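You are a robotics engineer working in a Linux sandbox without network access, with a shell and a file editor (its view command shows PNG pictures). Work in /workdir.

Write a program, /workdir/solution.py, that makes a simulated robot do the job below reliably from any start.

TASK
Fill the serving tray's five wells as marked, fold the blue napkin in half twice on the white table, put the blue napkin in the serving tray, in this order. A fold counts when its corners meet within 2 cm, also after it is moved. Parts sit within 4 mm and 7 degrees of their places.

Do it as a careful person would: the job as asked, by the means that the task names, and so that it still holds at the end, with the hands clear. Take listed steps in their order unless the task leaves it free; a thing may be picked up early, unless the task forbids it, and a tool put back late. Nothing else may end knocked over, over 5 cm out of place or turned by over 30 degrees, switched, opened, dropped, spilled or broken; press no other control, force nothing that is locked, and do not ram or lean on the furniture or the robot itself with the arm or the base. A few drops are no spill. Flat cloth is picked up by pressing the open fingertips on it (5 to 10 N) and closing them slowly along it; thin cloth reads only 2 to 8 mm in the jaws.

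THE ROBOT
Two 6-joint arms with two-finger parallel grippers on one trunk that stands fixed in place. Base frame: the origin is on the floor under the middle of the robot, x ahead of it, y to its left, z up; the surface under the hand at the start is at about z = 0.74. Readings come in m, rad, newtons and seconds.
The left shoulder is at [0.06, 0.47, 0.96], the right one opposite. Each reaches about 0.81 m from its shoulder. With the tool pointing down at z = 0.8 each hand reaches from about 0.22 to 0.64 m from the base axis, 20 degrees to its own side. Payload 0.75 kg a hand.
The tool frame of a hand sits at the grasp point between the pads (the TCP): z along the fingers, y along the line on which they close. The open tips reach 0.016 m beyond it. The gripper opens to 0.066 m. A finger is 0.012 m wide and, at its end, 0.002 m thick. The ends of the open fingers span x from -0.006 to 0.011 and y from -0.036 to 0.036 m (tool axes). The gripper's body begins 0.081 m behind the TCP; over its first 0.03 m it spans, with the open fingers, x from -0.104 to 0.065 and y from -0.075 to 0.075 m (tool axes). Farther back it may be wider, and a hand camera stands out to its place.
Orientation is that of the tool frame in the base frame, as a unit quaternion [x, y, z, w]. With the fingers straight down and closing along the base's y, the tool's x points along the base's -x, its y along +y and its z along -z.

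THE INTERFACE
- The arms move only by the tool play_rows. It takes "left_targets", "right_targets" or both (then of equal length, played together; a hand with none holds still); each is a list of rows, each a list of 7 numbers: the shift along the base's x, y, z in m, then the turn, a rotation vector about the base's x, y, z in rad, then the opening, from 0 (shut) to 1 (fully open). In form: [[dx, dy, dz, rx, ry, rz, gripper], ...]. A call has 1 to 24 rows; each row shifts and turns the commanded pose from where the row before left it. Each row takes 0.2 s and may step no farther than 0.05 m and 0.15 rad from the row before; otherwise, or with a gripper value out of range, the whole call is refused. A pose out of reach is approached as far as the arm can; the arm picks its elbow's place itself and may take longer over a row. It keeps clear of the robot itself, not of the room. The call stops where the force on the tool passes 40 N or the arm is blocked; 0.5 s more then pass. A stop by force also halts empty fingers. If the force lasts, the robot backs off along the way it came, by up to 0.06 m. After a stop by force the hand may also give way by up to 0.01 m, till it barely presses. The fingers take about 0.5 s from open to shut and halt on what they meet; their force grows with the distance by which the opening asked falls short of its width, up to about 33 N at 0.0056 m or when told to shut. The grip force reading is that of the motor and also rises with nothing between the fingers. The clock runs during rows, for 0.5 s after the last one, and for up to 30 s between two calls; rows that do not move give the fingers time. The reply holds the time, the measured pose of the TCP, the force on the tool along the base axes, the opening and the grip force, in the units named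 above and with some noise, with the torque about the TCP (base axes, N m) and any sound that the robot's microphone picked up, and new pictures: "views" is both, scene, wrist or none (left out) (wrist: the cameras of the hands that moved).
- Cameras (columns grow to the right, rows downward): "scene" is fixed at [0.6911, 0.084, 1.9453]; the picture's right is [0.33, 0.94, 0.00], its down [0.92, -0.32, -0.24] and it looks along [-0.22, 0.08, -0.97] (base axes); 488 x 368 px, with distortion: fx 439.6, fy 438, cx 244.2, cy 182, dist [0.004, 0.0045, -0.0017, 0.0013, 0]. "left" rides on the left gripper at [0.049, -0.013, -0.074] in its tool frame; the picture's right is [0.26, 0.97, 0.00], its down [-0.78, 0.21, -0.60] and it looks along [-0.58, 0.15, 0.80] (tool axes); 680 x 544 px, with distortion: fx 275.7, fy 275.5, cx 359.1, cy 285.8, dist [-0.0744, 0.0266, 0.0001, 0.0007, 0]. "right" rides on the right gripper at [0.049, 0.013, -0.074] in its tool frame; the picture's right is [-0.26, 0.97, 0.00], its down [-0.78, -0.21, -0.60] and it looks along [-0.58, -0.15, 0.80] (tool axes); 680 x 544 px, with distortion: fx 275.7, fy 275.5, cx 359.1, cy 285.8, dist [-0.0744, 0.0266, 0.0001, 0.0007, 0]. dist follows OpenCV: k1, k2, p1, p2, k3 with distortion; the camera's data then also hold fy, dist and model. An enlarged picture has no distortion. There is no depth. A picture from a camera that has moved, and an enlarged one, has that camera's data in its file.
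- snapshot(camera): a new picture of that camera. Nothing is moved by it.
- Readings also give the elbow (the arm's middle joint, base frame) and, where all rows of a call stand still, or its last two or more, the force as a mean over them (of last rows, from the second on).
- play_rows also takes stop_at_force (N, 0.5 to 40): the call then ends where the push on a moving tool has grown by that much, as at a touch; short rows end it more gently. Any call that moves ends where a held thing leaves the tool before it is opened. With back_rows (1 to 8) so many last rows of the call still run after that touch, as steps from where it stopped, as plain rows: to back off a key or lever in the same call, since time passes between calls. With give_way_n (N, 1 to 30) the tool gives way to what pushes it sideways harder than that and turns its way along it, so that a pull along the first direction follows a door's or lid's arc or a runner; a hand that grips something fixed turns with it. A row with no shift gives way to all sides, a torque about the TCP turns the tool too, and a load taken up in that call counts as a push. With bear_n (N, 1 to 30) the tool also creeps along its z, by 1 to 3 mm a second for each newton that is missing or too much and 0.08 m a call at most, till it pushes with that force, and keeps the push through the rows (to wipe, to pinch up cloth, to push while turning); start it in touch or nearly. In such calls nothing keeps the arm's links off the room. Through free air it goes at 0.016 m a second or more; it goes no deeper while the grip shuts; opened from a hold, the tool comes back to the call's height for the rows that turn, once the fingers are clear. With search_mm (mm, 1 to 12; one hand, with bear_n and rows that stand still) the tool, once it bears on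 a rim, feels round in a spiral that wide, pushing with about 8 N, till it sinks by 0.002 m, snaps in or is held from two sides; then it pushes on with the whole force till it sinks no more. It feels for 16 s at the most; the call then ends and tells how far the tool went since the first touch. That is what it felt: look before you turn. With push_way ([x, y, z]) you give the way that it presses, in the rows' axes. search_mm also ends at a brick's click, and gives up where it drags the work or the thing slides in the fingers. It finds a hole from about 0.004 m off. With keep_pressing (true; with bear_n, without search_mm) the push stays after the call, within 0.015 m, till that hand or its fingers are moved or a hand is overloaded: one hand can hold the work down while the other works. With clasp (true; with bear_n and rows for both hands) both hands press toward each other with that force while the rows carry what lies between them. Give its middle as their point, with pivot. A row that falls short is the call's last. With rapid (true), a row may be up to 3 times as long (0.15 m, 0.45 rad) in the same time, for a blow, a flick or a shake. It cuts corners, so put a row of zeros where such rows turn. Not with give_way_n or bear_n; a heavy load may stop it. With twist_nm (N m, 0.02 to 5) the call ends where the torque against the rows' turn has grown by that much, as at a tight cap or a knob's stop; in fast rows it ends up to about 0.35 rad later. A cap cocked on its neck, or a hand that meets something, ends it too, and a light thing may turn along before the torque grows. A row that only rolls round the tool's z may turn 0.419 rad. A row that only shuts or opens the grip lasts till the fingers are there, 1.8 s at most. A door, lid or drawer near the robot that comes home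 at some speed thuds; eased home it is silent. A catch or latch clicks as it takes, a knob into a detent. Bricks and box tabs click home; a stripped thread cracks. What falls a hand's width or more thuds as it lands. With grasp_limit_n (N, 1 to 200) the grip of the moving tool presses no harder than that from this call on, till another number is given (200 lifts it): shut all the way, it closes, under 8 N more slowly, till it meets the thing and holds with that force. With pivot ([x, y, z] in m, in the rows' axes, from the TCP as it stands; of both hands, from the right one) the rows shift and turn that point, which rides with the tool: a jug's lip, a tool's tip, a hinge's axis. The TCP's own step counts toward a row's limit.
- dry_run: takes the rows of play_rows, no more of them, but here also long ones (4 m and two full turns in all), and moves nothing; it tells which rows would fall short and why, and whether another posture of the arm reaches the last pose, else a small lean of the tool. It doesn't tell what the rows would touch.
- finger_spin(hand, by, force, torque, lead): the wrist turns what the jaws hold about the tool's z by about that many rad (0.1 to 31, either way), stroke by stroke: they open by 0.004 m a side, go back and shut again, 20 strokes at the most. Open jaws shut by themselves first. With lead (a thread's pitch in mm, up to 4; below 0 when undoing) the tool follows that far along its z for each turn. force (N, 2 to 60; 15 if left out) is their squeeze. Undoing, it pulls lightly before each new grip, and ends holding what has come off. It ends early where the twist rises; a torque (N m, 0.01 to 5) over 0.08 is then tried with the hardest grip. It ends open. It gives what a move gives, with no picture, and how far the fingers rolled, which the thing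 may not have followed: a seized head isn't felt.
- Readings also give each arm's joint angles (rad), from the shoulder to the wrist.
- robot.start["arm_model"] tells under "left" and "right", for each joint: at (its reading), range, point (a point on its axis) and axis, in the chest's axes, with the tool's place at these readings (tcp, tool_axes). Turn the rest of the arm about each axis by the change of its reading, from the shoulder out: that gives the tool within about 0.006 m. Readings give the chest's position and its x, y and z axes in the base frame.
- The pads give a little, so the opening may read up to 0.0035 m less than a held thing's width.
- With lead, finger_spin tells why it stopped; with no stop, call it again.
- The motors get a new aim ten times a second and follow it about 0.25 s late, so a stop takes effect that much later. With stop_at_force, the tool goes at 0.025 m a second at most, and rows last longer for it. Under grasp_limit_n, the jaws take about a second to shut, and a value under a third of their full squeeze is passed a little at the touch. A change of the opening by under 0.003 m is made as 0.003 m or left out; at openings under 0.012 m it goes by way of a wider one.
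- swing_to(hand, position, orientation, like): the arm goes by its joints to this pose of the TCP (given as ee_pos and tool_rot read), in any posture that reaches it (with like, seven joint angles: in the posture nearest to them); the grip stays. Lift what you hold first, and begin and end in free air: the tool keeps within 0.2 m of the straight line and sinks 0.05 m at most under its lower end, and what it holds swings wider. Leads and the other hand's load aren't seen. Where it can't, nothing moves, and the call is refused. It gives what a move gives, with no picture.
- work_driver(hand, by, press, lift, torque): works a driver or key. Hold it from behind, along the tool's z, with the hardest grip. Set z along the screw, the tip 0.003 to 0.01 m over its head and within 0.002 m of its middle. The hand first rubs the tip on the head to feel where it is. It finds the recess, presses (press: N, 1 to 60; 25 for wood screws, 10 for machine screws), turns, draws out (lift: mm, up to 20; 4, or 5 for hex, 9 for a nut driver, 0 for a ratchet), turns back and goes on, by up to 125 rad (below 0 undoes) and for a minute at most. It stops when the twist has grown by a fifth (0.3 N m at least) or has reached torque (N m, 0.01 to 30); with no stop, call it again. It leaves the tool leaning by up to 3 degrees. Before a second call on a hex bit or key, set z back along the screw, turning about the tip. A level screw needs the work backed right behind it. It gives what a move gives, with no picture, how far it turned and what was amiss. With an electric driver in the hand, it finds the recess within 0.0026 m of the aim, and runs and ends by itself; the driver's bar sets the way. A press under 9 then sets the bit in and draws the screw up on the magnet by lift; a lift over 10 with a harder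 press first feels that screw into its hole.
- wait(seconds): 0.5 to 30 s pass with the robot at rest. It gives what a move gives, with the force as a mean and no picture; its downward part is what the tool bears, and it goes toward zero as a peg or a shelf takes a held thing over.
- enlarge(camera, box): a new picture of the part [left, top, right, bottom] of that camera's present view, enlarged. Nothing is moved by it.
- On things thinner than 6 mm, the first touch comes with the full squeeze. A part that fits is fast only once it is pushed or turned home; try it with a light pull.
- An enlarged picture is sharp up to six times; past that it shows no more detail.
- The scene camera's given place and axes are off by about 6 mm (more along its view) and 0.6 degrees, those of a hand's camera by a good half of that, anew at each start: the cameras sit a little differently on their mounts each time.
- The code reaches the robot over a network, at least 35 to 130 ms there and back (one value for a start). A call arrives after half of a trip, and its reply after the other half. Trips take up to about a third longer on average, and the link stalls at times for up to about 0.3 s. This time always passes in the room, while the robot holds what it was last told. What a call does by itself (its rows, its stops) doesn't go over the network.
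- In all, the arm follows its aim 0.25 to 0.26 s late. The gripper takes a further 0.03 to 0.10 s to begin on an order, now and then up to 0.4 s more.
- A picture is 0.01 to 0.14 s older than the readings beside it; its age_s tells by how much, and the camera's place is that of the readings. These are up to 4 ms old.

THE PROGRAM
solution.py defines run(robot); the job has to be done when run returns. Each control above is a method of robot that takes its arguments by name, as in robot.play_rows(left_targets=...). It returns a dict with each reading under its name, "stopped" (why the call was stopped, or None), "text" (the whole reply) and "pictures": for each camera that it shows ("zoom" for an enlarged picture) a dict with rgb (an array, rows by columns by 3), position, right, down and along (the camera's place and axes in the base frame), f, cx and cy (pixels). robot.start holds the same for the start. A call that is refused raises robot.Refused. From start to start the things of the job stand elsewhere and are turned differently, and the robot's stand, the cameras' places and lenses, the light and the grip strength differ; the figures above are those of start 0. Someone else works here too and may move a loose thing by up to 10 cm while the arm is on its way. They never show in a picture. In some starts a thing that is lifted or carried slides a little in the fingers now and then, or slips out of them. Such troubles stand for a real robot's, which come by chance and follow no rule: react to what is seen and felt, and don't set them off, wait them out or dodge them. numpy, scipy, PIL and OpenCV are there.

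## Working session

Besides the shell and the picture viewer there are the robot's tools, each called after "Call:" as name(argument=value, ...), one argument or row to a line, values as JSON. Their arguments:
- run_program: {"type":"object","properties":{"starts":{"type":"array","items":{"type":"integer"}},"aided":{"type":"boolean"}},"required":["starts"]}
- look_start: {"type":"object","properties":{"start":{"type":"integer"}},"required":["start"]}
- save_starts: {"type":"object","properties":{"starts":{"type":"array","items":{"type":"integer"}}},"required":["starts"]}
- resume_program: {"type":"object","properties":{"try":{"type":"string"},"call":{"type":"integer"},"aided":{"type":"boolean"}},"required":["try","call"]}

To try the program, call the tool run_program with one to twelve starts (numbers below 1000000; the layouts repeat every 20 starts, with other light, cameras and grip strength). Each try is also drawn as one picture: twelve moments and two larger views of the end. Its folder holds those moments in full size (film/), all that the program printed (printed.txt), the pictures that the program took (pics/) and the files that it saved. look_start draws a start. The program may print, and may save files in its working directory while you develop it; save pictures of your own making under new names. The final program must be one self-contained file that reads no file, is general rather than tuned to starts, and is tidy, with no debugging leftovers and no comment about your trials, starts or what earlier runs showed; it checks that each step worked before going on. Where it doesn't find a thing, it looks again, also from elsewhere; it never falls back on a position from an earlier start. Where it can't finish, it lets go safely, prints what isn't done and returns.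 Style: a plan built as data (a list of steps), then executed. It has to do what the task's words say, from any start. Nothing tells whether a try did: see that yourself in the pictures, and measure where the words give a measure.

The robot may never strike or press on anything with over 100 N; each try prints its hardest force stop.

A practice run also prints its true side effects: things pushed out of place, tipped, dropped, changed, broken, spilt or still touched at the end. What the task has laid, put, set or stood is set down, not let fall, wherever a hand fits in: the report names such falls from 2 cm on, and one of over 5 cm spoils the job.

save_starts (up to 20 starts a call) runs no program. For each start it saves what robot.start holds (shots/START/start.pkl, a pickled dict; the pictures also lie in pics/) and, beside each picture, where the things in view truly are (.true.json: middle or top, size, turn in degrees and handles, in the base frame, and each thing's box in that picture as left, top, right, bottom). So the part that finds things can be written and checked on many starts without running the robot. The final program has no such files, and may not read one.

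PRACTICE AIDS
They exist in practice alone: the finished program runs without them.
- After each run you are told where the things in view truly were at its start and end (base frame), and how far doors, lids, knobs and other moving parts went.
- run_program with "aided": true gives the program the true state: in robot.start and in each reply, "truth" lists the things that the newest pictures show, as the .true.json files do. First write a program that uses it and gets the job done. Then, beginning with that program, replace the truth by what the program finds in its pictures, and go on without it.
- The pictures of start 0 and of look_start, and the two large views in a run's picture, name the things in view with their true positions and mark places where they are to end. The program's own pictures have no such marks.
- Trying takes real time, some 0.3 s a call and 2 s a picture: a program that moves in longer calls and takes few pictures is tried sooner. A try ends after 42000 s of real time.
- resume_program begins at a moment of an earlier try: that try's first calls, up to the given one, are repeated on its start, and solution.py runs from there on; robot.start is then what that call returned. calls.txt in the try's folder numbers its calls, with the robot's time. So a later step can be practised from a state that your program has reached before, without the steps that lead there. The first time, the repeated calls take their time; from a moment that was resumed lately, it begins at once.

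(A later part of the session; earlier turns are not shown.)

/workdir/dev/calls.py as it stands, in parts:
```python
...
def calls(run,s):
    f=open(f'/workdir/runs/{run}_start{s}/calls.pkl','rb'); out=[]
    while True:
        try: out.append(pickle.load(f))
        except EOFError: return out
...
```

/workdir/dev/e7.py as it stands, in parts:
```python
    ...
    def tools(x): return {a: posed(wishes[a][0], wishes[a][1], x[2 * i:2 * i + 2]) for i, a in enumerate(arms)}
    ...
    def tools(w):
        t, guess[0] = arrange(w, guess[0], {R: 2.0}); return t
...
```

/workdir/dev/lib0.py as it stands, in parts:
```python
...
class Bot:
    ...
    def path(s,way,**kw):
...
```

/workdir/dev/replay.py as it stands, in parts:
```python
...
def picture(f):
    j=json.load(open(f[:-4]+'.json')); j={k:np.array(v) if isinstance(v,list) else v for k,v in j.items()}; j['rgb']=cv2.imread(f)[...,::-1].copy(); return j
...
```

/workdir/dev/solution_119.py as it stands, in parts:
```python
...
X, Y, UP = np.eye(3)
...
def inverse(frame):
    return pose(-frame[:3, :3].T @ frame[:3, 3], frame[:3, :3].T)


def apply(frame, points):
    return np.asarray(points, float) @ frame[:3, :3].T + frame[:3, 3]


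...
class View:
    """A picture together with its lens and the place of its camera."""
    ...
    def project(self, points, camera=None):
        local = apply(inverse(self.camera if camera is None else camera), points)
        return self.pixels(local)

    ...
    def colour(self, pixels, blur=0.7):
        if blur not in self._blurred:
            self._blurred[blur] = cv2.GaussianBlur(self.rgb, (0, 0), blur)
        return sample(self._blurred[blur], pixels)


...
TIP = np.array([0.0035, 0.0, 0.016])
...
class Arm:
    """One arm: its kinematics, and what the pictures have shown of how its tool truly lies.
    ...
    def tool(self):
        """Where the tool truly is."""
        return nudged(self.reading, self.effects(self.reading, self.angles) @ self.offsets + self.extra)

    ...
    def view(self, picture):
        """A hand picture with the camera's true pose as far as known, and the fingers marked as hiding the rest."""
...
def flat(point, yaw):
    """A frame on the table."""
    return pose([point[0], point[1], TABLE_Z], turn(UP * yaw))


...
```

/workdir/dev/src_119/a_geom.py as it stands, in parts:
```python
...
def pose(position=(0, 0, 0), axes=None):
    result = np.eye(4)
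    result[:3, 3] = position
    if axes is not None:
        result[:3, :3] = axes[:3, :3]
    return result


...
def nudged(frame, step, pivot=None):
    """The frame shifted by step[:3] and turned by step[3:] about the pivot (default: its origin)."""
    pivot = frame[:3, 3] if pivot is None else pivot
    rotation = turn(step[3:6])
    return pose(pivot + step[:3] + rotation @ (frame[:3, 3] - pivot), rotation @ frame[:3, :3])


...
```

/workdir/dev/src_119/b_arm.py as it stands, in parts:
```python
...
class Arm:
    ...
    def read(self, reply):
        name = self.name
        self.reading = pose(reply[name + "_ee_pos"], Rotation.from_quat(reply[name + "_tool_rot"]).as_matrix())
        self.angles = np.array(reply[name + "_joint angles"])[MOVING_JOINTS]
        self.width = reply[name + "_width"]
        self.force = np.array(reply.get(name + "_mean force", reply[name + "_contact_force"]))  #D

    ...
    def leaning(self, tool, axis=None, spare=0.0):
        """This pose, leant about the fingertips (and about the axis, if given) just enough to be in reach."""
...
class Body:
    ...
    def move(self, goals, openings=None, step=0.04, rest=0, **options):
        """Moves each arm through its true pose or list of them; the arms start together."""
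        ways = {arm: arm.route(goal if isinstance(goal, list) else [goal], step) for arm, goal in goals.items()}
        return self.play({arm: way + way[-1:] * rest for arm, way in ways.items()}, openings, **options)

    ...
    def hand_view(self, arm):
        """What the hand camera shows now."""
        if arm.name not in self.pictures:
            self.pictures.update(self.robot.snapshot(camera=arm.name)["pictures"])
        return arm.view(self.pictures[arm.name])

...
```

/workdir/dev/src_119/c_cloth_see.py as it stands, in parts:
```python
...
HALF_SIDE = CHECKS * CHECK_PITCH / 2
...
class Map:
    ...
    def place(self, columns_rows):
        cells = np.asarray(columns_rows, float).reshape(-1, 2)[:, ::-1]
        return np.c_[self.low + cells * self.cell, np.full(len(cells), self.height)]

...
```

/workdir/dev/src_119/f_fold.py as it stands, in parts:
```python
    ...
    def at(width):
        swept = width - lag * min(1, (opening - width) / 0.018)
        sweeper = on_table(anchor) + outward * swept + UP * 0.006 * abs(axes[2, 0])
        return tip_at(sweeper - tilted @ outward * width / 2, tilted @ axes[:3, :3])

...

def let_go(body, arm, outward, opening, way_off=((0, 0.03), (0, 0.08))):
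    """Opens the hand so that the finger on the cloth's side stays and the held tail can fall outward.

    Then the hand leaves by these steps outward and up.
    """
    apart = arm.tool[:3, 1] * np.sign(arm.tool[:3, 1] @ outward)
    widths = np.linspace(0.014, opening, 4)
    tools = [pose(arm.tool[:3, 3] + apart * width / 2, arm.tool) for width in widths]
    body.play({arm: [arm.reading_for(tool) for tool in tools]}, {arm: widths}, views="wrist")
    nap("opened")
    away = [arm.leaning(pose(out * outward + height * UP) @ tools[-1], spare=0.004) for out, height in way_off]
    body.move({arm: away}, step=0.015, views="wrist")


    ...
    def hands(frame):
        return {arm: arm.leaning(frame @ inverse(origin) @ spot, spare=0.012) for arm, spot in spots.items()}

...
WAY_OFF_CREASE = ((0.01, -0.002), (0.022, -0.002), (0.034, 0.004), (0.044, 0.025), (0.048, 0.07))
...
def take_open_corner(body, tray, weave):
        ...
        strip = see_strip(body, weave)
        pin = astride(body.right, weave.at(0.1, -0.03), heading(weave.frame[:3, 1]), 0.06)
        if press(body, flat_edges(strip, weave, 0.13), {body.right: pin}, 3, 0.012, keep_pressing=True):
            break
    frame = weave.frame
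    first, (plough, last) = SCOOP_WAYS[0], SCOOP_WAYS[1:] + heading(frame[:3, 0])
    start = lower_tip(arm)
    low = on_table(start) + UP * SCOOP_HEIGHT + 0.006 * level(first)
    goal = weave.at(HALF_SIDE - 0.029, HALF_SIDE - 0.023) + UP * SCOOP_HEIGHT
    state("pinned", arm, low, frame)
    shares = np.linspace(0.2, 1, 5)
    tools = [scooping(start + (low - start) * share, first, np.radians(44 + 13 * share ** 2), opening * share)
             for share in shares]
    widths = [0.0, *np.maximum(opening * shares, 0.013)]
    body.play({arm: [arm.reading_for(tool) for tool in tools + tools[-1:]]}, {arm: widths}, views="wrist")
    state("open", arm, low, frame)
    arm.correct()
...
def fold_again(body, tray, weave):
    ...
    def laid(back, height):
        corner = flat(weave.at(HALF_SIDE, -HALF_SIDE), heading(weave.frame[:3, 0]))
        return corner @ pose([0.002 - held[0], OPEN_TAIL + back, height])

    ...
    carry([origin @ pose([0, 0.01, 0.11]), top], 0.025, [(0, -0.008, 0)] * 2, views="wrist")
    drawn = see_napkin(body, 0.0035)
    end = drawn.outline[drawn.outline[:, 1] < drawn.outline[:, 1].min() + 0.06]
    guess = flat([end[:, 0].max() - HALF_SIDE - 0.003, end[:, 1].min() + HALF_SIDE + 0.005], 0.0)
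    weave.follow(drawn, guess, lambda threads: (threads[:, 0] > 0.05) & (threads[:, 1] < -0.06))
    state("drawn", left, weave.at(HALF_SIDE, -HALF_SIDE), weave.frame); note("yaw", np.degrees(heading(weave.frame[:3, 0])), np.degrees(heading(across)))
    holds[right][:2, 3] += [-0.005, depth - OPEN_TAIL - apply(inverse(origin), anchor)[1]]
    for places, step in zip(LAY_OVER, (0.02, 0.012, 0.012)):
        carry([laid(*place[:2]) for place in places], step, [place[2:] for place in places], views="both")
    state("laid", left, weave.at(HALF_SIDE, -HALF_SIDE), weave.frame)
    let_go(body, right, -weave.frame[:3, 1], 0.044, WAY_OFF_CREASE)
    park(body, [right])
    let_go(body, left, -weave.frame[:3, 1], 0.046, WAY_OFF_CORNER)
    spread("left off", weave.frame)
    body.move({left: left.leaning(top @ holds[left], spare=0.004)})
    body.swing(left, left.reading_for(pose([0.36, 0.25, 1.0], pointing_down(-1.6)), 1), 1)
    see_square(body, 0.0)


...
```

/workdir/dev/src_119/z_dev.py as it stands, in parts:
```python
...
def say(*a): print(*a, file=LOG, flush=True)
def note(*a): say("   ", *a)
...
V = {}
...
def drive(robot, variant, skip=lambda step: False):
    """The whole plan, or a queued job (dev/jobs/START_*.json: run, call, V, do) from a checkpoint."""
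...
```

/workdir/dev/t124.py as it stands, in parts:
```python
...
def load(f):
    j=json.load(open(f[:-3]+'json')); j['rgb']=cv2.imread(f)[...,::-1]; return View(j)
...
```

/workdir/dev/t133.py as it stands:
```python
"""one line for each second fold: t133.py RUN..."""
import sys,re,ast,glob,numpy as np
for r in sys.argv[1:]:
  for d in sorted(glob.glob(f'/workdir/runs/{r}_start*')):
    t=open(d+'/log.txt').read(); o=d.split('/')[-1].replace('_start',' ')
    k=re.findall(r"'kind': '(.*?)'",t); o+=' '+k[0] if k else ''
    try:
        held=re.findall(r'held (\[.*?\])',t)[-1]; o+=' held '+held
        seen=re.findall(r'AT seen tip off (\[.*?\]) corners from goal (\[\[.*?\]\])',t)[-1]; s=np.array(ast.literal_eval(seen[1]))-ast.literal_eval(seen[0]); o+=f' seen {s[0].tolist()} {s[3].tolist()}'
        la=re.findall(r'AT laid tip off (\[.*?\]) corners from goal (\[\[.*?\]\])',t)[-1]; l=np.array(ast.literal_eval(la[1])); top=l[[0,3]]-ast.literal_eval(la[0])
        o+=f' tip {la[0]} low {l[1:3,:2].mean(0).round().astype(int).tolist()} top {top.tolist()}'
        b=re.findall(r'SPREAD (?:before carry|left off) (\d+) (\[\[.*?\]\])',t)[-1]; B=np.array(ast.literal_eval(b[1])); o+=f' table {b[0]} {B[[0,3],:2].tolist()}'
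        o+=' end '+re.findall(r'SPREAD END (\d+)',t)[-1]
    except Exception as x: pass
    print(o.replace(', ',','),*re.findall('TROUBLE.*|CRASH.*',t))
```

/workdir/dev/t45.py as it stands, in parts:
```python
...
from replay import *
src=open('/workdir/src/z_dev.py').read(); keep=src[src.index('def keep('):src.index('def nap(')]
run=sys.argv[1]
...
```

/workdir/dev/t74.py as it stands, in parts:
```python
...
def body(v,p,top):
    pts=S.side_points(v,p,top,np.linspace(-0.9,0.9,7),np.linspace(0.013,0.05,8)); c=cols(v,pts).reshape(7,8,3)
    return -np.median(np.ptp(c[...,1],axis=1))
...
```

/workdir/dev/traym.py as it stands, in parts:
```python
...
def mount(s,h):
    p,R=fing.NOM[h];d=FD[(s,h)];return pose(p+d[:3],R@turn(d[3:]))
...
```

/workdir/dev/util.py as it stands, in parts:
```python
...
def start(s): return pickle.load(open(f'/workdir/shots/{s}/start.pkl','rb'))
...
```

```bash
cd /workdir && cat > dev/t136.py <<'P'
"""stripe distance from the left fingertip against the effective tail"""
import sys,glob,pickle,runpy,cv2,os,json,numpy as np
sys.path.insert(0,'/workdir/dev'); from replay import picture
m=runpy.run_path('/workdir/dev/solution_119.py'); globals().update({k:v for k,v in m.items() if not k.startswith('__')})
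def stripe(v,tip,F,slope,xs=(0.008,0.016)):
    ss=np.arange(0.0,0.05,0.0005); u=F[:3,1]*np.cos(slope)-UP*np.sin(slope)
    P=tip+np.linspace(*xs,5)[:,None,None]*F[:3,0]+ss[:,None]*u; c=v.colour(v.project(P),0.7)/v.whites
    b=((c[...,2]-c[...,0])/(c[...,2]+c[...,0]+0.02)).mean(0)
    w=np.convolve(b,np.r_[np.ones(8)/8,-2*np.ones(20)/20,np.ones(8)/8],'valid'); k=w.argmax()
    return 1e3*ss[k+18],w[k]
D=[pickle.load(open(f,'rb')) for f in sorted(glob.glob('/workdir/dev/lay/*.pkl'))]; D=[d for d in D if d['table'] is not None]
rows=[]
for d in D:
    base=d['tip'][1]-d['laid'][1:3,1].mean(); o=[]
    for k,slope in ((2,30),(3,20),(4,5)):
        s=d['stages'][k]; v=View(s['left']['picture']); v.camera=s['left']['camera']
        o+=stripe(v,apply(s['left']['tool'],TIP),s['frame'],np.radians(slope))
    rows.append([int(d['run']),d['n'],base-d['table'][0,1],base-d['table'][3,1],*o])
np.set_printoptions(precision=2,suppress=True,linewidth=200); R=np.array(rows); print(R[np.argsort(R[:,6])])
ok=R[:,2]<55
for j in (4,6,8):
    y=(R[ok,2]+R[ok,3])/2; p=np.polyfit(R[ok,j],y,1); print(p,np.std(y),np.std(y-np.polyval(p,R[ok,j])))
for d in sorted(glob.glob('/workdir/runs/119_start*')+glob.glob('/workdir/runs/120_start*')):
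    n=d[-3:]; f=next((f for f in (f'/workdir/shots/{n}/start.pkl',f'/workdir/runs/122_start{n}/start.pkl') if os.path.exists(f)),None)
    if not f: continue
    st=pickle.load(open(f,'rb')); st['pictures']={k:picture(f'{d}/pics/000_{k}.png') for k in ('scene','left','right')}
    arm=Arm('left',st); given=arm.mount.copy(); arm.view(st['pictures']['left']); P={}
    for f in glob.glob(d+'/pics/*.png'): a,k=os.path.basename(f)[:-4].split('_'); P.setdefault(int(a),set()).add(k)
    o=[]
    for a,slope in zip(sorted(a for a in P if len(P[a])==3)[-3:],(30,20,5)):
        v=View(picture(f'{d}/pics/{a:03d}_left.png')); tool=v.camera@inverse(given); v.camera=tool@arm.mount
        o+=stripe(v,apply(tool,TIP),flat([0,0],0.1),np.radians(slope))
    print(d[-12:],np.array(o))
P
python3 dev/t136.py
```

```text
[[117.   301.    64.    67.    41.     0.43   9.     0.25  31.5    0.02]
 [117.   375.    36.    56.    41.     0.25   9.     0.29  16.     0.2 ]
 [122.   557.    48.    50.    16.5    0.27  16.5    0.44  25.5    0.49]
 [118.   301.    38.5   39.5   18.5    0.33  18.5    0.55  30.     0.41]
 [117.   528.    33.    34.    20.5    0.39  20.5    0.58  31.5    0.46]
 [117.   534.    37.5   39.5   22.5    0.42  20.5    0.58  31.     0.36]
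 [117.   358.    35.    36.    20.5    0.39  20.5    0.57  32.     0.52]
 [117.   354.    37.    37.    21.5    0.39  21.     0.55  31.5    0.43]
 [122.   556.    36.    39.    20.     0.4   21.     0.6   31.5    0.4 ]
 [117.   345.    34.    37.    20.     0.38  21.5    0.64  31.5    0.44]
 [117.   357.    38.    41.    21.     0.4   22.5    0.58  32.     0.4 ]
 [117.   529.    35.    36.    22.5    0.42  23.     0.57  31.5    0.4 ]
 [122.   562.    41.5   41.5   22.5    0.43  23.     0.56  31.     0.47]
 [122.   554.    31.    34.    22.     0.46  23.5    0.61  31.     0.44]
 [117.   309.    36.5   38.5   22.     0.43  24.     0.62  31.     0.46]
 [117.   328.    38.    38.    22.5    0.38  24.5    0.54  31.5    0.41]
 [118.   357.    39.5   40.5   23.5    0.48  24.5    0.6   32.5    0.42]
 [122.   567.    37.    39.    25.     0.48  24.5    0.61  31.     0.48]
 [117.   370.    33.    34.    22.     0.43  24.5    0.64  31.     0.38]
 [122.   564.    35.5   37.5   25.     0.54  26.5    0.64  32.5    0.44]
 [118.   529.    35.5   36.5   26.     0.51  28.     0.58  32.5    0.43]
 [118.   528.    35.    37.    25.     0.5   28.     0.57  31.     0.42]
 [118.   328.    37.    41.    23.5    0.38  28.     0.57  33.5    0.41]
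 [122.   569.    37.    37.    25.     0.51  28.5    0.6   33.     0.48]
 [118.   375.    37.    40.    25.5    0.51  29.     0.57  34.     0.43]
 [118.   358.    37.    38.    28.5    0.6   29.5    0.61  33.     0.47]
 [118.   534.    39.5   41.5   27.5    0.56  29.5    0.58  33.     0.48]
 [118.   309.    34.    38.    28.5    0.58  30.     0.61  33.     0.46]
 [118.   370.    35.5   36.5   26.     0.52  30.     0.63  32.     0.44]
 [118.   354.    37.5   38.5   27.5    0.52  30.5    0.56  32.5    0.44]
 [118.   345.    36.    38.    27.5    0.58  31.5    0.61  33.5    0.5 ]]
[ 0.15 34.34] 3.2816408497376224 3.2202224629801623
[-0.3  45.23] 3.2816408497376224 2.937030288221612
[-0.63 57.42] 3.2816408497376224 2.6001562650626795
119_start548 [24.    0.46 26.5   0.55 30.5   0.39]
119_start549 [20.    0.4  19.    0.5  31.    0.32]
119_start550 [21.    0.43 23.5   0.57 33.5   0.41]
119_start551 [17.5   0.36 17.    0.47 30.5   0.24]
119_start552 [24.    0.49 26.5   0.58 30.5   0.48]
119_start553 [22.5   0.47 24.    0.63 32.5   0.43]
119_start554 [17.5   0.35 14.    0.43 17.5   0.34]
119_start555 [26.    0.51 28.5   0.62 32.    0.45]
119_start556 [23.    0.45 24.    0.57 32.    0.32]
119_start557 [19.5   0.3  15.    0.35 25.5   0.46]
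119_start558 [26.    0.53 29.5   0.59 33.    0.45]
119_start559 [22.5   0.39 25.    0.59 33.5   0.4 ]
120_start560 [26.    0.53 29.    0.63 33.    0.48]
120_start561 [16.    0.34 18.    0.57 29.5   0.44]
120_start562 [20.    0.39 15.5   0.44 16.    0.43]
120_start563 [19.    0.41 21.5   0.6  28.5   0.47]
120_start564 [ 9.    0.26 11.5   0.32 19.5   0.37]
120_start565 [25.5   0.51 28.5   0.6  30.5   0.46]
120_start566 [21.    0.4  20.5   0.56 32.5   0.27]
120_start567 [13.5   0.18 11.5   0.29 17.    0.51]
120_start568 [26.5   0.57 29.5   0.61 31.5   0.46]
120_start569 [26.    0.55 28.5   0.61 31.5   0.46]
```

```bash
cd /workdir && python3 - <<'P'
import sys,glob,re,numpy as np; sys.path.insert(0,'dev')
from calls import calls
for d in sorted(glob.glob('runs/118_start*')+glob.glob('runs/122_start*')):
    run,n=d[5:].split('_start'); log=open(d+'/log.txt').read(); c=calls(run,int(n))
    k=int(re.findall(r'AT laid.*\n\[(\d+)\]',log)[0]); yaw=float(re.findall(r'yaw (\S+)',log)[-1])
    print(run,n,round(yaw),*[np.degrees(c[i-1][2]['right_joint angles'][4:]).round().astype(int).tolist() for i in (k-1,k,k+1,k+2)],end=' |\n')
P
python3 - <<'P'
import re
p='/workdir/src/f_fold.py'; t=open(p).read()
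t=t.replace('''goal = weave.at(HALF_SIDE - 0.029, HALF_SIDE - 0.023) + UP''','''goal = weave.at(HALF_SIDE - 0.029, HALF_SIDE - V["depth"]) + UP''')
t=t.replace('''[place[2:] for place in places], views="both")
''','''[place[2:] for place in places], views="both")
        say("STRIPE", stripe(body, weave, places[-1][1]))
''')
open(p,'w').write(t)
open('/workdir/src/z_dev.py','a').write('''def stripe(body, weave, height):
    v, tip, F = body.hand_view(body.left), apply(body.left.tool, TIP), weave.frame; slope = np.radians(np.interp(height, [0.014, 0.046, 0.07], [5, 20, 30]))
    ss = np.arange(0.0, 0.06, 0.0005); u = F[:3, 1] * np.cos(slope) - UP * np.sin(slope)
    c = v.colour(v.project(tip + np.linspace(0.008, 0.016, 5)[:, None, None] * F[:3, 0] + ss[:, None] * u), 0.7) / v.whites
    w = np.convolve(((c[..., 2] - c[..., 0]) / (c[..., 2] + c[..., 0] + 0.02)).mean(0), np.r_[np.ones(8) / 8, -2 * np.ones(20) / 20, np.ones(8) / 8], "valid")
    return round(1e3 * ss[w.argmax() + 18], 1), round(float(w.max()), 2)
''')
P
echo '{"depth": 0.023}' > dev/V.json
cat > dev/e39.py <<'P'
DEPTHS = [0.016, 0.019, 0.027, 0.019]
def trial(robot):
    drive(robot, lambda s: {"depth": DEPTHS[s % 4], "kind": f"depth={DEPTHS[s % 4]}"}, lambda step: step.action in (fill_well, lay_in_tray, straighten, check_tray))
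P
sed -i "s/        o+=' end '/        o+=' end '/; s/    print(o.replace/    o+=' stripe '+' '.join(re.findall(r'STRIPE \\\\((?:np.float64\\\\()?([\\\\d.]+)',t))\n    print(o.replace/" dev/t133.py; tail -3 dev/t133.py; dev/build.sh dev/e39.py
```

```text
118 301 8 [-118, 15, 126] [-125, 13, 131] [-102, 8, 103] [-2, 80, 3] |
118 309 5 [-107, 16, 122] [-114, 14, 128] [-87, 9, 96] [1, 81, 10] |
118 328 5 [-110, 16, 123] [-118, 15, 128] [-93, 11, 99] [-3, 81, 10] |
118 345 4 [-104, 16, 120] [-111, 15, 124] [-90, 11, 98] [-2, 79, 6] |
118 354 4 [-105, 16, 126] [-114, 15, 132] [-95, 9, 109] [0, 80, 10] |
118 357 8 [-119, 15, 130] [-128, 15, 136] [-104, 8, 107] [-1, 81, 9] |
118 358 5 [-102, 17, 119] [-110, 16, 125] [-83, 11, 94] [5, 82, 5] |
118 370 6 [-116, 16, 123] [-125, 14, 130] [-104, 8, 104] [-2, 80, 2] |
118 375 6 [-112, 14, 128] [-122, 12, 135] [-94, 7, 102] [1, 80, 12] |
118 528 5 [-108, 17, 121] [-115, 15, 126] [-94, 11, 100] [-3, 81, 3] |
118 529 6 [-108, 15, 123] [-114, 14, 128] [-89, 9, 97] [0, 80, 6] |
118 534 7 [-117, 12, 130] [-126, 10, 137] [-100, 4, 105] [0, 78, 11] |
122 554 7 [-120, 15, 136] [-130, 14, 145] [-113, 7, 123] [0, 79, 7] |
122 556 7 [-109, 15, 120] [-116, 14, 125] [-86, 9, 90] [-5, 81, 6] |
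122 557 8 [-114, 15, 125] [-123, 14, 132] [-89, 8, 92] [-1, 82, 9] |
122 562 8 [-120, 12, 126] [-127, 10, 131] [-100, 5, 98] [-3, 79, 3] |
122 564 5 [-111, 14, 123] [-116, 12, 127] [-95, 8, 100] [-5, 79, 11] |
122 567 6 [-110, 15, 120] [-120, 13, 128] [-90, 8, 94] [-3, 81, 8] |
122 569 7 [-116, 14, 130] [-126, 13, 137] [-100, 7, 106] [1, 81, 8] |
122 574 11 [-129, 10, 140] [-140, 9, 148] [-151, 1, 154] [-149, 1, 152] |
    except Exception as x: pass
    o+=' stripe '+' '.join(re.findall(r'STRIPE \((?:np.float64\()?([\d.]+)',t))
    print(o.replace(', ',','),*re.findall('TROUBLE.*|CRASH.*',t))
built
```

```bash
cd /workdir && python3 - <<'P'
p='/workdir/src/f_fold.py'; t=open(p).read()
t=t.replace('''def let_go(body, arm, outward, opening, way_off=((0, 0.03), (0, 0.08))):''','''def let_go(body, arm, outward, opening, way_off=((0, 0.03), (0, 0.08)), veer=0.0):''')
t=t.replace('''    Then the hand leaves by these steps outward and up.
''','''    Then the hand leaves by these steps outward and up, and turns about the vertical by veer as it rises.
''')
t=t.replace('''    away = [arm.leaning(pose(out * outward + height * UP) @ tools[-1], spare=0.004) for out, height in way_off]
    body.move({arm: away}, step=0.015, views="wrist")
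''','''    steps = [np.r_[out * outward + height * UP, veer * max(0, height) / way_off[-1][1] * UP] for out, height in way_off]
    away = [arm.leaning(nudged(tools[-1], step, apply(tools[-1], TIP)), spare=0.004) for step in steps]
    body.move({arm: away}, step=0.015, views="wrist"); note("wrist", np.degrees(arm.angles[3:])); hands(body)
''')
t=t.replace('''0.044, WAY_OFF_CREASE)
''','''0.044, WAY_OFF_CREASE, -0.26)
''')
open(p,'w').write(t)
P
sed -n 44,50p src/a_geom.py; dev/build.sh dev/e39.py
```

```text
def nudged(frame, step, pivot=None):
    """The frame shifted by step[:3] and turned by step[3:] about the pivot (default: its origin)."""
    pivot = frame[:3, 3] if pivot is None else pivot
    rotation = turn(step[3:6])
    return pose(pivot + step[:3] + rotation @ (frame[:3, 3] - pivot), rotation @ frame[:3, :3])


built
```

Call:
run_program(
  starts=[548,549,550,551,552,553,554,555,556,557,562,567],
  aided=true,
)

```text
start 548: the program ran to its end; ended at 130 s after 66 calls; force stops 0; side effects: none; picture: runs/124_start548/film.png
truly, at the start (base frame, m): serving tray middle [0.453, 0.354, 0.756], turned -94.0 degrees; juice glass middle [0.437, 0.27, 0.786], turned -94.0 degrees; green dip pot middle [0.346, 0.321, 0.769], turned -94.0 degrees; yellow butter pot middle [0.352, 0.421, 0.767], turned -94.0 degrees; white salt shaker middle [0.449, 0.45, 0.773], turned -94.0 degrees; black pepper shaker middle [0.444, 0.365, 0.773], turned -94.0 degrees; blue napkin middle [0.424, -0.084, 0.74], its own corners [[0.265, 0.126, 0.741], [0.219, -0.234, 0.741], [0.575, -0.287, 0.741], [0.621, 0.074, 0.741]], 100% lying open; white table top [0.52, 0.08, 0.74], turned -90.0 degrees; serving tray top [0.412, 0.357, 0.746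], turned -94.0 degrees
truly, at the end (base frame, m): serving tray middle [0.453, 0.354, 0.756], turned -94.0 degrees; juice glass middle [0.437, 0.27, 0.786], turned -94.0 degrees; green dip pot middle [0.346, 0.321, 0.769], turned -94.0 degrees; yellow butter pot middle [0.352, 0.421, 0.767], turned -94.0 degrees; white salt shaker middle [0.449, 0.45, 0.773], turned -94.0 degrees; black pepper shaker middle [0.444, 0.365, 0.773], turned -94.0 degrees; blue napkin middle [0.468, -0.006, 0.744], its own corners [[0.568, -0.087, 0.741], [0.558, -0.079, 0.741], [0.557, -0.083, 0.741], [0.556, -0.088, 0.742]], 26% lying open; white table top [0.52, 0.08, 0.74], turned -90.0 degrees; serving tray top [0.412, 0.357, 0.746], turned -94.0 degrees; yellow screw cap middle [0.28, -0.543, 0.757], turned 0.0 degrees; red screw cap middle [0.28, -0.478, 0.757], turned 0.0 degrees; blue screw cap middle [0.28, -0.608, 0.757], turned 0.0 degrees; white dripper middle [0.355, -0.503, 0.76], turned 0.0 degrees; white dripper middle [0.355, -0.551, 0.76], turned 0.0 degrees; white dripper middle [0.355, -0.599, 0.76], turned 0.0 degrees; dripper stand middle [0.355, -0.575, 0.748], turned -90.0 degrees

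start 549: the program ran to its end; ended at 125 s after 63 calls; force stops 0; side effects: none; picture: runs/124_start549/film.png
truly, at the start (base frame, m): serving tray middle [0.446, 0.347, 0.756], turned -91.0 degrees; juice glass middle [0.434, 0.262, 0.786], turned -91.0 degrees; green dip pot middle [0.34, 0.309, 0.769], turned -91.0 degrees; yellow butter pot middle [0.342, 0.409, 0.767], turned -91.0 degrees; white salt shaker middle [0.438, 0.442, 0.773], turned -91.0 degrees; black pepper shaker middle [0.436, 0.357, 0.773], turned -91.0 degrees; blue napkin middle [0.462, -0.107, 0.74], its own corners [[0.293, 0.095, 0.741], [0.264, -0.267, 0.741], [0.623, -0.302, 0.741], [0.651, 0.06, 0.741]], 100% lying open; white table top [0.52, 0.08, 0.74], turned -90.0 degrees; serving tray top [0.405, 0.348, 0.746], turned -91.0 degrees
truly, at the end (base frame, m): serving tray middle [0.446, 0.347, 0.756], turned -91.0 degrees; juice glass middle [0.434, 0.262, 0.786], turned -91.0 degrees; green dip pot middle [0.34, 0.309, 0.769], turned -91.0 degrees; yellow butter pot middle [0.342, 0.409, 0.767], turned -91.0 degrees; white salt shaker middle [0.438, 0.442, 0.773], turned -91.0 degrees; black pepper shaker middle [0.436, 0.357, 0.773], turned -91.0 degrees; blue napkin middle [0.449, -0.008, 0.744], its own corners [[0.561, -0.074, 0.741], [0.549, -0.069, 0.741], [0.548, -0.073, 0.741], [0.549, -0.077, 0.742]], 27% lying open; white table top [0.52, 0.08, 0.74], turned -90.0 degrees; serving tray top [0.405, 0.348, 0.746], turned -91.0 degrees; red screw cap middle [0.28, -0.478, 0.757], turned 0.0 degrees; yellow screw cap middle [0.28, -0.543, 0.757], turned 0.0 degrees; blue screw cap middle [0.28, -0.608, 0.757], turned 0.0 degrees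; white dripper middle [0.355, -0.503, 0.76], turned 0.0 degrees; white dripper middle [0.355, -0.551, 0.76], turned 0.0 degrees; white dripper middle [0.355, -0.599, 0.76], turned 0.0 degrees; dripper stand middle [0.355, -0.575, 0.748], turned -90.0 degrees

start 550: the program ran to its end; ended at 138 s after 72 calls; force stops 0; side effects: none; picture: runs/124_start550/film.png
truly, at the start (base frame, m): serving tray middle [0.608, 0.373, 0.756], turned -12.0 degrees; juice glass middle [0.69, 0.347, 0.786], turned -12.0 degrees; green dip pot middle [0.627, 0.263, 0.769], turned -12.0 degrees; yellow butter pot middle [0.529, 0.283, 0.767], turned -12.0 degrees; white salt shaker middle [0.513, 0.383, 0.773], turned -12.0 degrees; black pepper shaker middle [0.597, 0.366, 0.773], turned -12.0 degrees; blue napkin middle [0.506, -0.069, 0.74], its own corners [[0.336, 0.132, 0.741], [0.309, -0.229, 0.741], [0.667, -0.263, 0.741], [0.695, 0.099, 0.741]], 100% lying open; white table top [0.57, 0.13, 0.74], turned -90.0 degrees; serving tray top [0.6, 0.333, 0.746], turned -12.0 degrees
truly, at the end (base frame, m): serving tray middle [0.608, 0.373, 0.756], turned -12.0 degrees; juice glass middle [0.69, 0.347, 0.786], turned -12.0 degrees; green dip pot middle [0.627, 0.263, 0.769], turned -12.0 degrees; yellow butter pot middle [0.529, 0.283, 0.767], turned -12.0 degrees; white salt shaker middle [0.513, 0.383, 0.773], turned -12.0 degrees; black pepper shaker middle [0.597, 0.366, 0.773], turned -12.0 degrees; blue napkin middle [0.456, -0.006, 0.744], its own corners [[0.559, -0.08, 0.741], [0.549, -0.08, 0.741], [0.548, -0.084, 0.741], [0.547, -0.082, 0.742]], 27% lying open; white table top [0.57, 0.13, 0.74], turned -90.0 degrees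; serving tray top [0.6, 0.333, 0.746], turned -12.0 degrees; yellow screw cap middle [0.33, -0.493, 0.757], turned 0.0 degrees; blue screw cap middle [0.33, -0.558, 0.757], turned 0.0 degrees; red screw cap middle [0.33, -0.428, 0.757], turned 0.0 degrees; green screw cap middle [0.33, -0.623, 0.757], turned 0.0 degrees; white dripper middle [0.405, -0.549, 0.76], turned 0.0 degrees; white dripper middle [0.405, -0.453, 0.76], turned 0.0 degrees; dripper stand middle [0.405, -0.525, 0.748], turned -90.0 degrees

start 551: the program ran to its end; ended at 122 s after 63 calls; force stops 0; side effects: none; picture: runs/124_start551/film.png
truly, at the start (base frame, m): serving tray middle [0.527, 0.384, 0.756], turned 85.0 degrees; juice glass middle [0.544, 0.468, 0.786], turned 85.0 degrees; green dip pot middle [0.635, 0.415, 0.769], turned 85.0 degrees; yellow butter pot middle [0.627, 0.316, 0.767], turned 85.0 degrees; white salt shaker middle [0.529, 0.289, 0.773], turned 85.0 degrees; black pepper shaker middle [0.536, 0.373, 0.773], turned 85.0 degrees; blue napkin middle [0.467, -0.003, 0.74], its own corners [[0.259, 0.158, 0.741], [0.308, -0.202, 0.741], [0.665, -0.159, 0.741], [0.616, 0.201, 0.741]], 100% lying open; white table top [0.52, 0.18, 0.74], turned -90.0 degrees; serving tray top [0.569, 0.381, 0.746], turned 85.0 degrees
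truly, at the end (base frame, m): serving tray middle [0.527, 0.384, 0.756], turned 85.0 degrees; juice glass middle [0.544, 0.468, 0.786], turned 85.0 degrees; green dip pot middle [0.635, 0.415, 0.769], turned 85.0 degrees; yellow butter pot middle [0.627, 0.316, 0.767], turned 85.0 degrees; white salt shaker middle [0.529, 0.289, 0.773], turned 85.0 degrees; black pepper shaker middle [0.536, 0.373, 0.773], turned 85.0 degrees; blue napkin middle [0.461, -0.009, 0.744], its own corners [[0.566, -0.08, 0.741], [0.557, -0.077, 0.741], [0.556, -0.082, 0.741], [0.555, -0.082, 0.742]], 27% lying open; white table top [0.52, 0.18, 0.74], turned -90.0 degrees; serving tray top [0.569, 0.381, 0.746], turned 85.0 degrees; blue screw cap middle [0.28, -0.508, 0.757], turned 0.0 degrees; yellow screw cap middle [0.28, -0.443, 0.757], turned 0.0 degrees; green screw cap middle [0.28, -0.573, 0.757], turned 0.0 degrees; white dripper middle [0.355, -0.499, 0.76], turned 0.0 degrees; white dripper middle [0.355, -0.547, 0.76], turned 0.0 degrees; white dripper middle [0.355, -0.451, 0.76], turned 0.0 degrees; red screw cap middle [0.28, -0.378, 0.757], turned 0.0 degrees

start 552: the program ran to its end; ended at 123 s after 63 calls; force stops 0; side effects: none; picture: runs/124_start552/film.png
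truly, at the start (base frame, m): serving tray middle [0.477, 0.351, 0.756], turned -92.0 degrees; juice glass middle [0.464, 0.266, 0.786], turned -92.0 degrees; green dip pot middle [0.37, 0.315, 0.769], turned -92.0 degrees; yellow butter pot middle [0.374, 0.415, 0.767], turned -92.0 degrees; white salt shaker middle [0.47, 0.446, 0.773], turned -92.0 degrees; black pepper shaker middle [0.467, 0.361, 0.773], turned -92.0 degrees; blue napkin middle [0.453, -0.127, 0.74], its own corners [[0.232, 0.016, 0.741], [0.311, -0.338, 0.741], [0.664, -0.266, 0.741], [0.585, 0.088, 0.741]], 100% lying open; white table top [0.52, 0.08, 0.74], turned -90.0 degrees; serving tray top [0.435, 0.353, 0.746], turned -92.0 degrees
truly, at the end (base frame, m): serving tray middle [0.477, 0.351, 0.756], turned -92.0 degrees; juice glass middle [0.464, 0.266, 0.786], turned -92.0 degrees; green dip pot middle [0.37, 0.315, 0.769], turned -92.0 degrees; yellow butter pot middle [0.374, 0.415, 0.767], turned -92.0 degrees; white salt shaker middle [0.47, 0.446, 0.773], turned -92.0 degrees; black pepper shaker middle [0.467, 0.361, 0.773], turned -92.0 degrees; blue napkin middle [0.447, -0.033, 0.743], its own corners [[0.559, -0.106, 0.741], [0.545, -0.089, 0.741], [0.545, -0.093, 0.741], [0.547, -0.109, 0.741]], 27% lying open; white table top [0.52, 0.08, 0.74], turned -90.0 degrees; serving tray top [0.435, 0.353, 0.746], turned -92.0 degrees; yellow screw cap middle [0.28, -0.543, 0.757], turned 0.0 degrees; red screw cap middle [0.28, -0.478, 0.757], turned 0.0 degrees; blue screw cap middle [0.28, -0.608, 0.757], turned 0.0 degrees; white dripper middle [0.355, -0.503, 0.76], turned 0.0 degrees; white dripper middle [0.355, -0.551, 0.76], turned 0.0 degrees; white dripper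 middle [0.355, -0.599, 0.76], turned 0.0 degrees; dripper stand middle [0.355, -0.575, 0.748], turned -90.0 degrees

start 553: the program ran to its end; ended at 136 s after 63 calls; force stops 0; side effects: none; picture: runs/124_start553/film.png
truly, at the start (base frame, m): serving tray middle [0.611, 0.399, 0.756], turned 2.0 degrees; juice glass middle [0.696, 0.392, 0.786], turned 2.0 degrees; green dip pot middle [0.655, 0.296, 0.769], turned 2.0 degrees; yellow butter pot middle [0.555, 0.292, 0.767], turned 2.0 degrees; white salt shaker middle [0.516, 0.385, 0.773], turned 2.0 degrees; black pepper shaker middle [0.601, 0.388, 0.773], turned 2.0 degrees; blue napkin middle [0.434, -0.015, 0.74], its own corners [[0.254, 0.178, 0.741], [0.245, -0.185, 0.741], [0.605, -0.201, 0.741], [0.614, 0.162, 0.741]], 100% lying open; white table top [0.52, 0.18, 0.74], turned -90.0 degrees; serving tray top [0.612, 0.357, 0.746], turned 2.0 degrees; red screw cap middle [0.28, -0.378, 0.757], turned 0.0 degrees; white dripper middle [0.355, -0.403, 0.76], turned 0.0 degrees
truly, at the end (base frame, m): serving tray middle [0.611, 0.399, 0.756], turned 2.0 degrees; juice glass middle [0.696, 0.392, 0.786], turned 2.0 degrees; green dip pot middle [0.655, 0.296, 0.769], turned 2.0 degrees; yellow butter pot middle [0.555, 0.292, 0.767], turned 2.0 degrees; white salt shaker middle [0.516, 0.385, 0.773], turned 2.0 degrees; black pepper shaker middle [0.601, 0.388, 0.773], turned 2.0 degrees; blue napkin middle [0.456, -0.023, 0.744], its own corners [[0.56, -0.101, 0.742], [0.552, -0.083, 0.741], [0.552, -0.087, 0.741], [0.555, -0.102, 0.741]], 27% lying open; white table top [0.52, 0.18, 0.74], turned -90.0 degrees; serving tray top [0.612, 0.357, 0.746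], turned 2.0 degrees; blue screw cap middle [0.28, -0.508, 0.757], turned 0.0 degrees; yellow screw cap middle [0.28, -0.443, 0.757], turned 0.0 degrees; green screw cap middle [0.28, -0.573, 0.757], turned 0.0 degrees; white dripper middle [0.355, -0.499, 0.76], turned 0.0 degrees; white dripper middle [0.355, -0.547, 0.76], turned 0.0 degrees; white dripper middle [0.355, -0.451, 0.76], turned 0.0 degrees; red screw cap middle [0.28, -0.378, 0.757], turned 0.0 degrees

start 554: the program ran to its end; ended at 121 s after 63 calls; force stops 0; side effects: none; picture: runs/124_start554/film.png
truly, at the start (base frame, m): serving tray middle [0.528, 0.38, 0.756], turned -174.0 degrees; juice glass middle [0.442, 0.38, 0.786], turned -174.0 degrees; green dip pot middle [0.476, 0.48, 0.769], turned -174.0 degrees; yellow butter pot middle [0.576, 0.491, 0.767], turned -174.0 degrees; white salt shaker middle [0.621, 0.4, 0.773], turned -174.0 degrees; black pepper shaker middle [0.537, 0.391, 0.773], turned -174.0 degrees; blue napkin middle [0.434, -0.046, 0.74], its own corners [[0.232, 0.123, 0.741], [0.268, -0.239, 0.741], [0.627, -0.209, 0.741], [0.59, 0.152, 0.741]], 100% lying open; white table top [0.52, 0.13, 0.74], turned -90.0 degrees; serving tray top [0.523, 0.421, 0.746], turned -174.0 degrees
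truly, at the end (base frame, m): serving tray middle [0.528, 0.38, 0.756], turned -174.0 degrees; juice glass middle [0.442, 0.38, 0.786], turned -174.0 degrees; green dip pot middle [0.476, 0.48, 0.769], turned -174.0 degrees; yellow butter pot middle [0.576, 0.491, 0.767], turned -174.0 degrees; white salt shaker middle [0.621, 0.4, 0.773], turned -174.0 degrees; black pepper shaker middle [0.537, 0.391, 0.773], turned -174.0 degrees; blue napkin middle [0.449, -0.007, 0.744], its own corners [[0.55, -0.088, 0.741], [0.538, -0.084, 0.741], [0.536, -0.088, 0.741], [0.538, -0.089, 0.742]], 27% lying open; white table top [0.52, 0.13, 0.74], turned -90.0 degrees; serving tray top [0.523, 0.421, 0.746], turned -174.0 degrees; yellow screw cap middle [0.28, -0.493, 0.757], turned 0.0 degrees; blue screw cap middle [0.28, -0.558, 0.757], turned 0.0 degrees; red screw cap middle [0.28, -0.428, 0.757], turned 0.0 degrees; white dripper middle [0.355, -0.501, 0.76], turned 0.0 degrees; white dripper middle [0.355, -0.549, 0.76], turned 0.0 degrees; green screw cap middle [0.28, -0.623, 0.757], turned 0.0 degrees; white dripper middle [0.355, -0.453, 0.76], turned 0.0 degrees

start 555: the program ran to its end; ended at 124 s after 63 calls; force stops 0; side effects: none; picture: runs/124_start555/film.png
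truly, at the start (base frame, m): serving tray middle [0.538, 0.354, 0.756], turned 87.0 degrees; juice glass middle [0.553, 0.438, 0.786], turned 87.0 degrees; green dip pot middle [0.645, 0.388, 0.769], turned 87.0 degrees; yellow butter pot middle [0.639, 0.288, 0.767], turned 87.0 degrees; white salt shaker middle [0.543, 0.258, 0.773], turned 87.0 degrees; black pepper shaker middle [0.547, 0.343, 0.773], turned 87.0 degrees; blue napkin middle [0.495, -0.02, 0.74], its own corners [[0.311, 0.169, 0.741], [0.309, -0.194, 0.741], [0.67, -0.203, 0.741], [0.672, 0.161, 0.741]], 100% lying open; white table top [0.57, 0.13, 0.74], turned -90.0 degrees; serving tray top [0.579, 0.351, 0.746], turned 87.0 degrees; red screw cap middle [0.33, -0.428, 0.757], turned 0.0 degrees
truly, at the end (base frame, m): serving tray middle [0.538, 0.354, 0.756], turned 87.0 degrees; juice glass middle [0.553, 0.438, 0.786], turned 87.0 degrees; green dip pot middle [0.645, 0.388, 0.769], turned 87.0 degrees; yellow butter pot middle [0.639, 0.288, 0.767], turned 87.0 degrees; white salt shaker middle [0.543, 0.258, 0.773], turned 87.0 degrees; black pepper shaker middle [0.547, 0.343, 0.773], turned 87.0 degrees; blue napkin middle [0.462, -0.012, 0.744], its own corners [[0.567, -0.088, 0.741], [0.554, -0.082, 0.741], [0.555, -0.085, 0.742], [0.553, -0.091, 0.742]], 27% lying open; white table top [0.57, 0.13, 0.74], turned -90.0 degrees; serving tray top [0.579, 0.351, 0.746], turned 87.0 degrees; yellow screw cap middle [0.33, -0.493, 0.757], turned 0.0 degrees; red screw cap middle [0.33, -0.428, 0.757], turned 0.0 degrees; blue screw cap middle [0.33, -0.558, 0.757], turned 0.0 degrees; green screw cap middle [0.33, -0.623, 0.757], turned 0.0 degrees; white dripper middle [0.405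, -0.501, 0.76], turned 0.0 degrees; white dripper middle [0.405, -0.453, 0.76], turned 0.0 degrees; white dripper middle [0.405, -0.549, 0.76], turned 0.0 degrees

start 556: the program ran to its end; ended at 131 s after 66 calls; force stops 0; side effects: none; picture: runs/124_start556/film.png
truly, at the start (base frame, m): serving tray middle [0.528, 0.376, 0.756], turned -81.0 degrees; juice glass middle [0.53, 0.291, 0.786], turned -81.0 degrees; green dip pot middle [0.43, 0.321, 0.769], turned -81.0 degrees; yellow butter pot middle [0.415, 0.42, 0.767], turned -81.0 degrees; white salt shaker middle [0.504, 0.469, 0.773], turned -81.0 degrees; black pepper shaker middle [0.516, 0.385, 0.773], turned -81.0 degrees; blue napkin middle [0.451, -0.076, 0.74], its own corners [[0.287, 0.13, 0.741], [0.25, -0.231, 0.741], [0.607, -0.275, 0.741], [0.644, 0.086, 0.741]], 100% lying open; white table top [0.52, 0.13, 0.74], turned -90.0 degrees; serving tray top [0.487, 0.37, 0.746], turned -81.0 degrees
truly, at the end (base frame, m): serving tray middle [0.528, 0.376, 0.756], turned -81.0 degrees; juice glass middle [0.53, 0.291, 0.786], turned -81.0 degrees; green dip pot middle [0.43, 0.321, 0.769], turned -81.0 degrees; yellow butter pot middle [0.415, 0.42, 0.767], turned -81.0 degrees; white salt shaker middle [0.504, 0.469, 0.773], turned -81.0 degrees; black pepper shaker middle [0.516, 0.385, 0.773], turned -81.0 degrees; blue napkin middle [0.46, -0.019, 0.744], its own corners [[0.577, -0.072, 0.743], [0.565, -0.068, 0.741], [0.567, -0.07, 0.742], [0.564, -0.08, 0.743]], 26% lying open; white table top [0.52, 0.13, 0.74], turned -90.0 degrees; serving tray top [0.487, 0.37, 0.746], turned -81.0 degrees; yellow screw cap middle [0.28, -0.493,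 0.757], turned 0.0 degrees; blue screw cap middle [0.28, -0.558, 0.757], turned 0.0 degrees; red screw cap middle [0.28, -0.428, 0.757], turned 0.0 degrees; green screw cap middle [0.28, -0.623, 0.757], turned 0.0 degrees; white dripper middle [0.355, -0.501, 0.76], turned 0.0 degrees; white dripper middle [0.355, -0.549, 0.76], turned 0.0 degrees; white dripper middle [0.355, -0.453, 0.76], turned 0.0 degrees

start 557: the program ran to its end; ended at 138 s after 71 calls; force stops 0; side effects: none; picture: runs/124_start557/film.png
truly, at the start (base frame, m): serving tray middle [0.561, 0.351, 0.756], turned 78.0 degrees; juice glass middle [0.588, 0.432, 0.786], turned 78.0 degrees; green dip pot middle [0.672, 0.369, 0.769], turned 78.0 degrees; yellow butter pot middle [0.652, 0.271, 0.767], turned 78.0 degrees; white salt shaker middle [0.552, 0.256, 0.773], turned 78.0 degrees; black pepper shaker middle [0.569, 0.339, 0.773], turned 78.0 degrees; blue napkin middle [0.495, -0.02, 0.74], its own corners [[0.311, 0.169, 0.741], [0.309, -0.194, 0.741], [0.67, -0.203, 0.741], [0.672, 0.161, 0.741]], 100% lying open; white table top [0.57, 0.13, 0.74], turned -90.0 degrees; serving tray top [0.602, 0.343, 0.746], turned 78.0 degrees
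truly, at the end (base frame, m): serving tray middle [0.561, 0.351, 0.756], turned 78.0 degrees; juice glass middle [0.588, 0.432, 0.786], turned 78.0 degrees; green dip pot middle [0.672, 0.369, 0.769], turned 78.0 degrees; yellow butter pot middle [0.652, 0.271, 0.767], turned 78.0 degrees; white salt shaker middle [0.552, 0.256, 0.773], turned 78.0 degrees; black pepper shaker middle [0.569, 0.339, 0.773], turned 78.0 degrees; blue napkin middle [0.448, -0.016, 0.744], its own corners [[0.563, -0.076, 0.741], [0.552, -0.066, 0.741], [0.553, -0.068, 0.742], [0.553, -0.081, 0.741]], 26% lying open; white table top [0.57, 0.13, 0.74], turned -90.0 degrees; serving tray top [0.602, 0.343, 0.746], turned 78.0 degrees; yellow screw cap middle [0.33, -0.493, 0.757], turned 0.0 degrees; blue screw cap middle [0.33, -0.558, 0.757], turned 0.0 degrees; red screw cap middle [0.33, -0.428, 0.757], turned 0.0 degrees; green screw cap middle [0.33, -0.623, 0.757], turned 0.0 degrees; white dripper middle [0.405, -0.501, 0.76], turned 0.0 degrees; white dripper middle [0.405, -0.549, 0.76], turned 0.0 degrees; dripper stand middle [0.405, -0.525, 0.748], turned -90.0 degrees

start 562: the program ran to its end; ended at 125 s after 66 calls; force stops 0; side effects: none; picture: runs/124_start562/film.png
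truly, at the start (base frame, m): serving tray middle [0.565, 0.343, 0.756], turned -88.0 degrees; juice glass middle [0.557, 0.258, 0.786], turned -88.0 degrees; green dip pot middle [0.461, 0.3, 0.769], turned -88.0 degrees; yellow butter pot middle [0.458, 0.4, 0.767], turned -88.0 degrees; white salt shaker middle [0.552, 0.438, 0.773], turned -88.0 degrees; black pepper shaker middle [0.554, 0.353, 0.773], turned -88.0 degrees; blue napkin middle [0.442, -0.074, 0.74], its own corners [[0.27, 0.125, 0.741], [0.247, -0.237, 0.741], [0.606, -0.266, 0.741], [0.628, 0.096, 0.741]], 100% lying open; white table top [0.52, 0.13, 0.74], turned -90.0 degrees; serving tray top [0.523, 0.342, 0.746], turned -88.0 degrees
truly, at the end (base frame, m): serving tray middle [0.565, 0.343, 0.756], turned -88.0 degrees; juice glass middle [0.557, 0.258, 0.786], turned -88.0 degrees; green dip pot middle [0.461, 0.3, 0.769], turned -88.0 degrees; yellow butter pot middle [0.458, 0.4, 0.767], turned -88.0 degrees; white salt shaker middle [0.552, 0.438, 0.773], turned -88.0 degrees; black pepper shaker middle [0.554, 0.353, 0.773], turned -88.0 degrees; blue napkin middle [0.473, -0.021, 0.744], its own corners [[0.583, -0.097, 0.741], [0.57, -0.077, 0.741], [0.569, -0.081, 0.741], [0.57, -0.101, 0.741]], 27% lying open; white table top [0.52, 0.13, 0.74], turned -90.0 degrees; serving tray top [0.523, 0.342, 0.746], turned -88.0 degrees; yellow screw cap middle [0.28, -0.493, 0.757], turned 0.0 degrees; blue screw cap middle [0.28, -0.558, 0.757], turned 0.0 degrees; red screw cap middle [0.28, -0.428, 0.757], turned 0.0 degrees; white dripper middle [0.355, -0.501, 0.76], turned 0.0 degrees; white dripper middle [0.355, -0.549, 0.76], turned 0.0 degrees; green screw cap middle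 [0.28, -0.623, 0.757], turned 0.0 degrees; white dripper middle [0.355, -0.453, 0.76], turned 0.0 degrees

start 567: the program ran to its end; ended at 123 s after 63 calls; force stops 0; side effects: none; picture: runs/124_start567/film.png
truly, at the start (base frame, m): serving tray middle [0.461, 0.385, 0.756], turned 177.0 degrees; juice glass middle [0.377, 0.399, 0.786], turned 177.0 degrees; green dip pot middle [0.427, 0.492, 0.769], turned 177.0 degrees; yellow butter pot middle [0.526, 0.487, 0.767], turned 177.0 degrees; white salt shaker middle [0.557, 0.39, 0.773], turned 177.0 degrees; black pepper shaker middle [0.472, 0.394, 0.773], turned 177.0 degrees; blue napkin middle [0.481, -0.078, 0.74], its own corners [[0.306, 0.119, 0.741], [0.288, -0.244, 0.741], [0.647, -0.268, 0.741], [0.665, 0.094, 0.741]], 100% lying open; white table top [0.57, 0.13, 0.74], turned -90.0 degrees; serving tray top [0.463, 0.426, 0.746], turned 177.0 degrees
truly, at the end (base frame, m): serving tray middle [0.461, 0.385, 0.756], turned 177.0 degrees; juice glass middle [0.377, 0.399, 0.786], turned 177.0 degrees; green dip pot middle [0.427, 0.492, 0.769], turned 177.0 degrees; yellow butter pot middle [0.526, 0.487, 0.767], turned 177.0 degrees; white salt shaker middle [0.557, 0.39, 0.773], turned 177.0 degrees; black pepper shaker middle [0.472, 0.394, 0.773], turned 177.0 degrees; blue napkin middle [0.454, -0.031, 0.744], its own corners [[0.566, -0.104, 0.741], [0.551, -0.088, 0.741], [0.551, -0.092, 0.741], [0.556, -0.106, 0.741]], 27% lying open; white table top [0.57, 0.13, 0.74], turned -90.0 degrees; serving tray top [0.463, 0.426, 0.746], turned 177.0 degrees; yellow screw cap middle [0.33, -0.493, 0.757], turned 0.0 degrees; blue screw cap middle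 [0.33, -0.558, 0.757], turned 0.0 degrees; red screw cap middle [0.33, -0.428, 0.757], turned 0.0 degrees; green screw cap middle [0.33, -0.623, 0.757], turned 0.0 degrees; white dripper middle [0.405, -0.501, 0.76], turned 0.0 degrees; white dripper middle [0.405, -0.453, 0.76], turned 0.0 degrees; white dripper middle [0.405, -0.549, 0.76], turned 0.0 degrees
```

```bash
cd /workdir && python3 dev/t133.py 123 | sort -k3,3; grep -h -A1 "wrist \[" runs/123_start*/log.txt | grep -A1 -E "wrist \[ *-?[0-9]+\. +[0-9]" | grep -v "^--" | cut -c1-40 | paste - - | head -12
```

```text
grep: runs/123_start*/log.txt: No such file or directory
```

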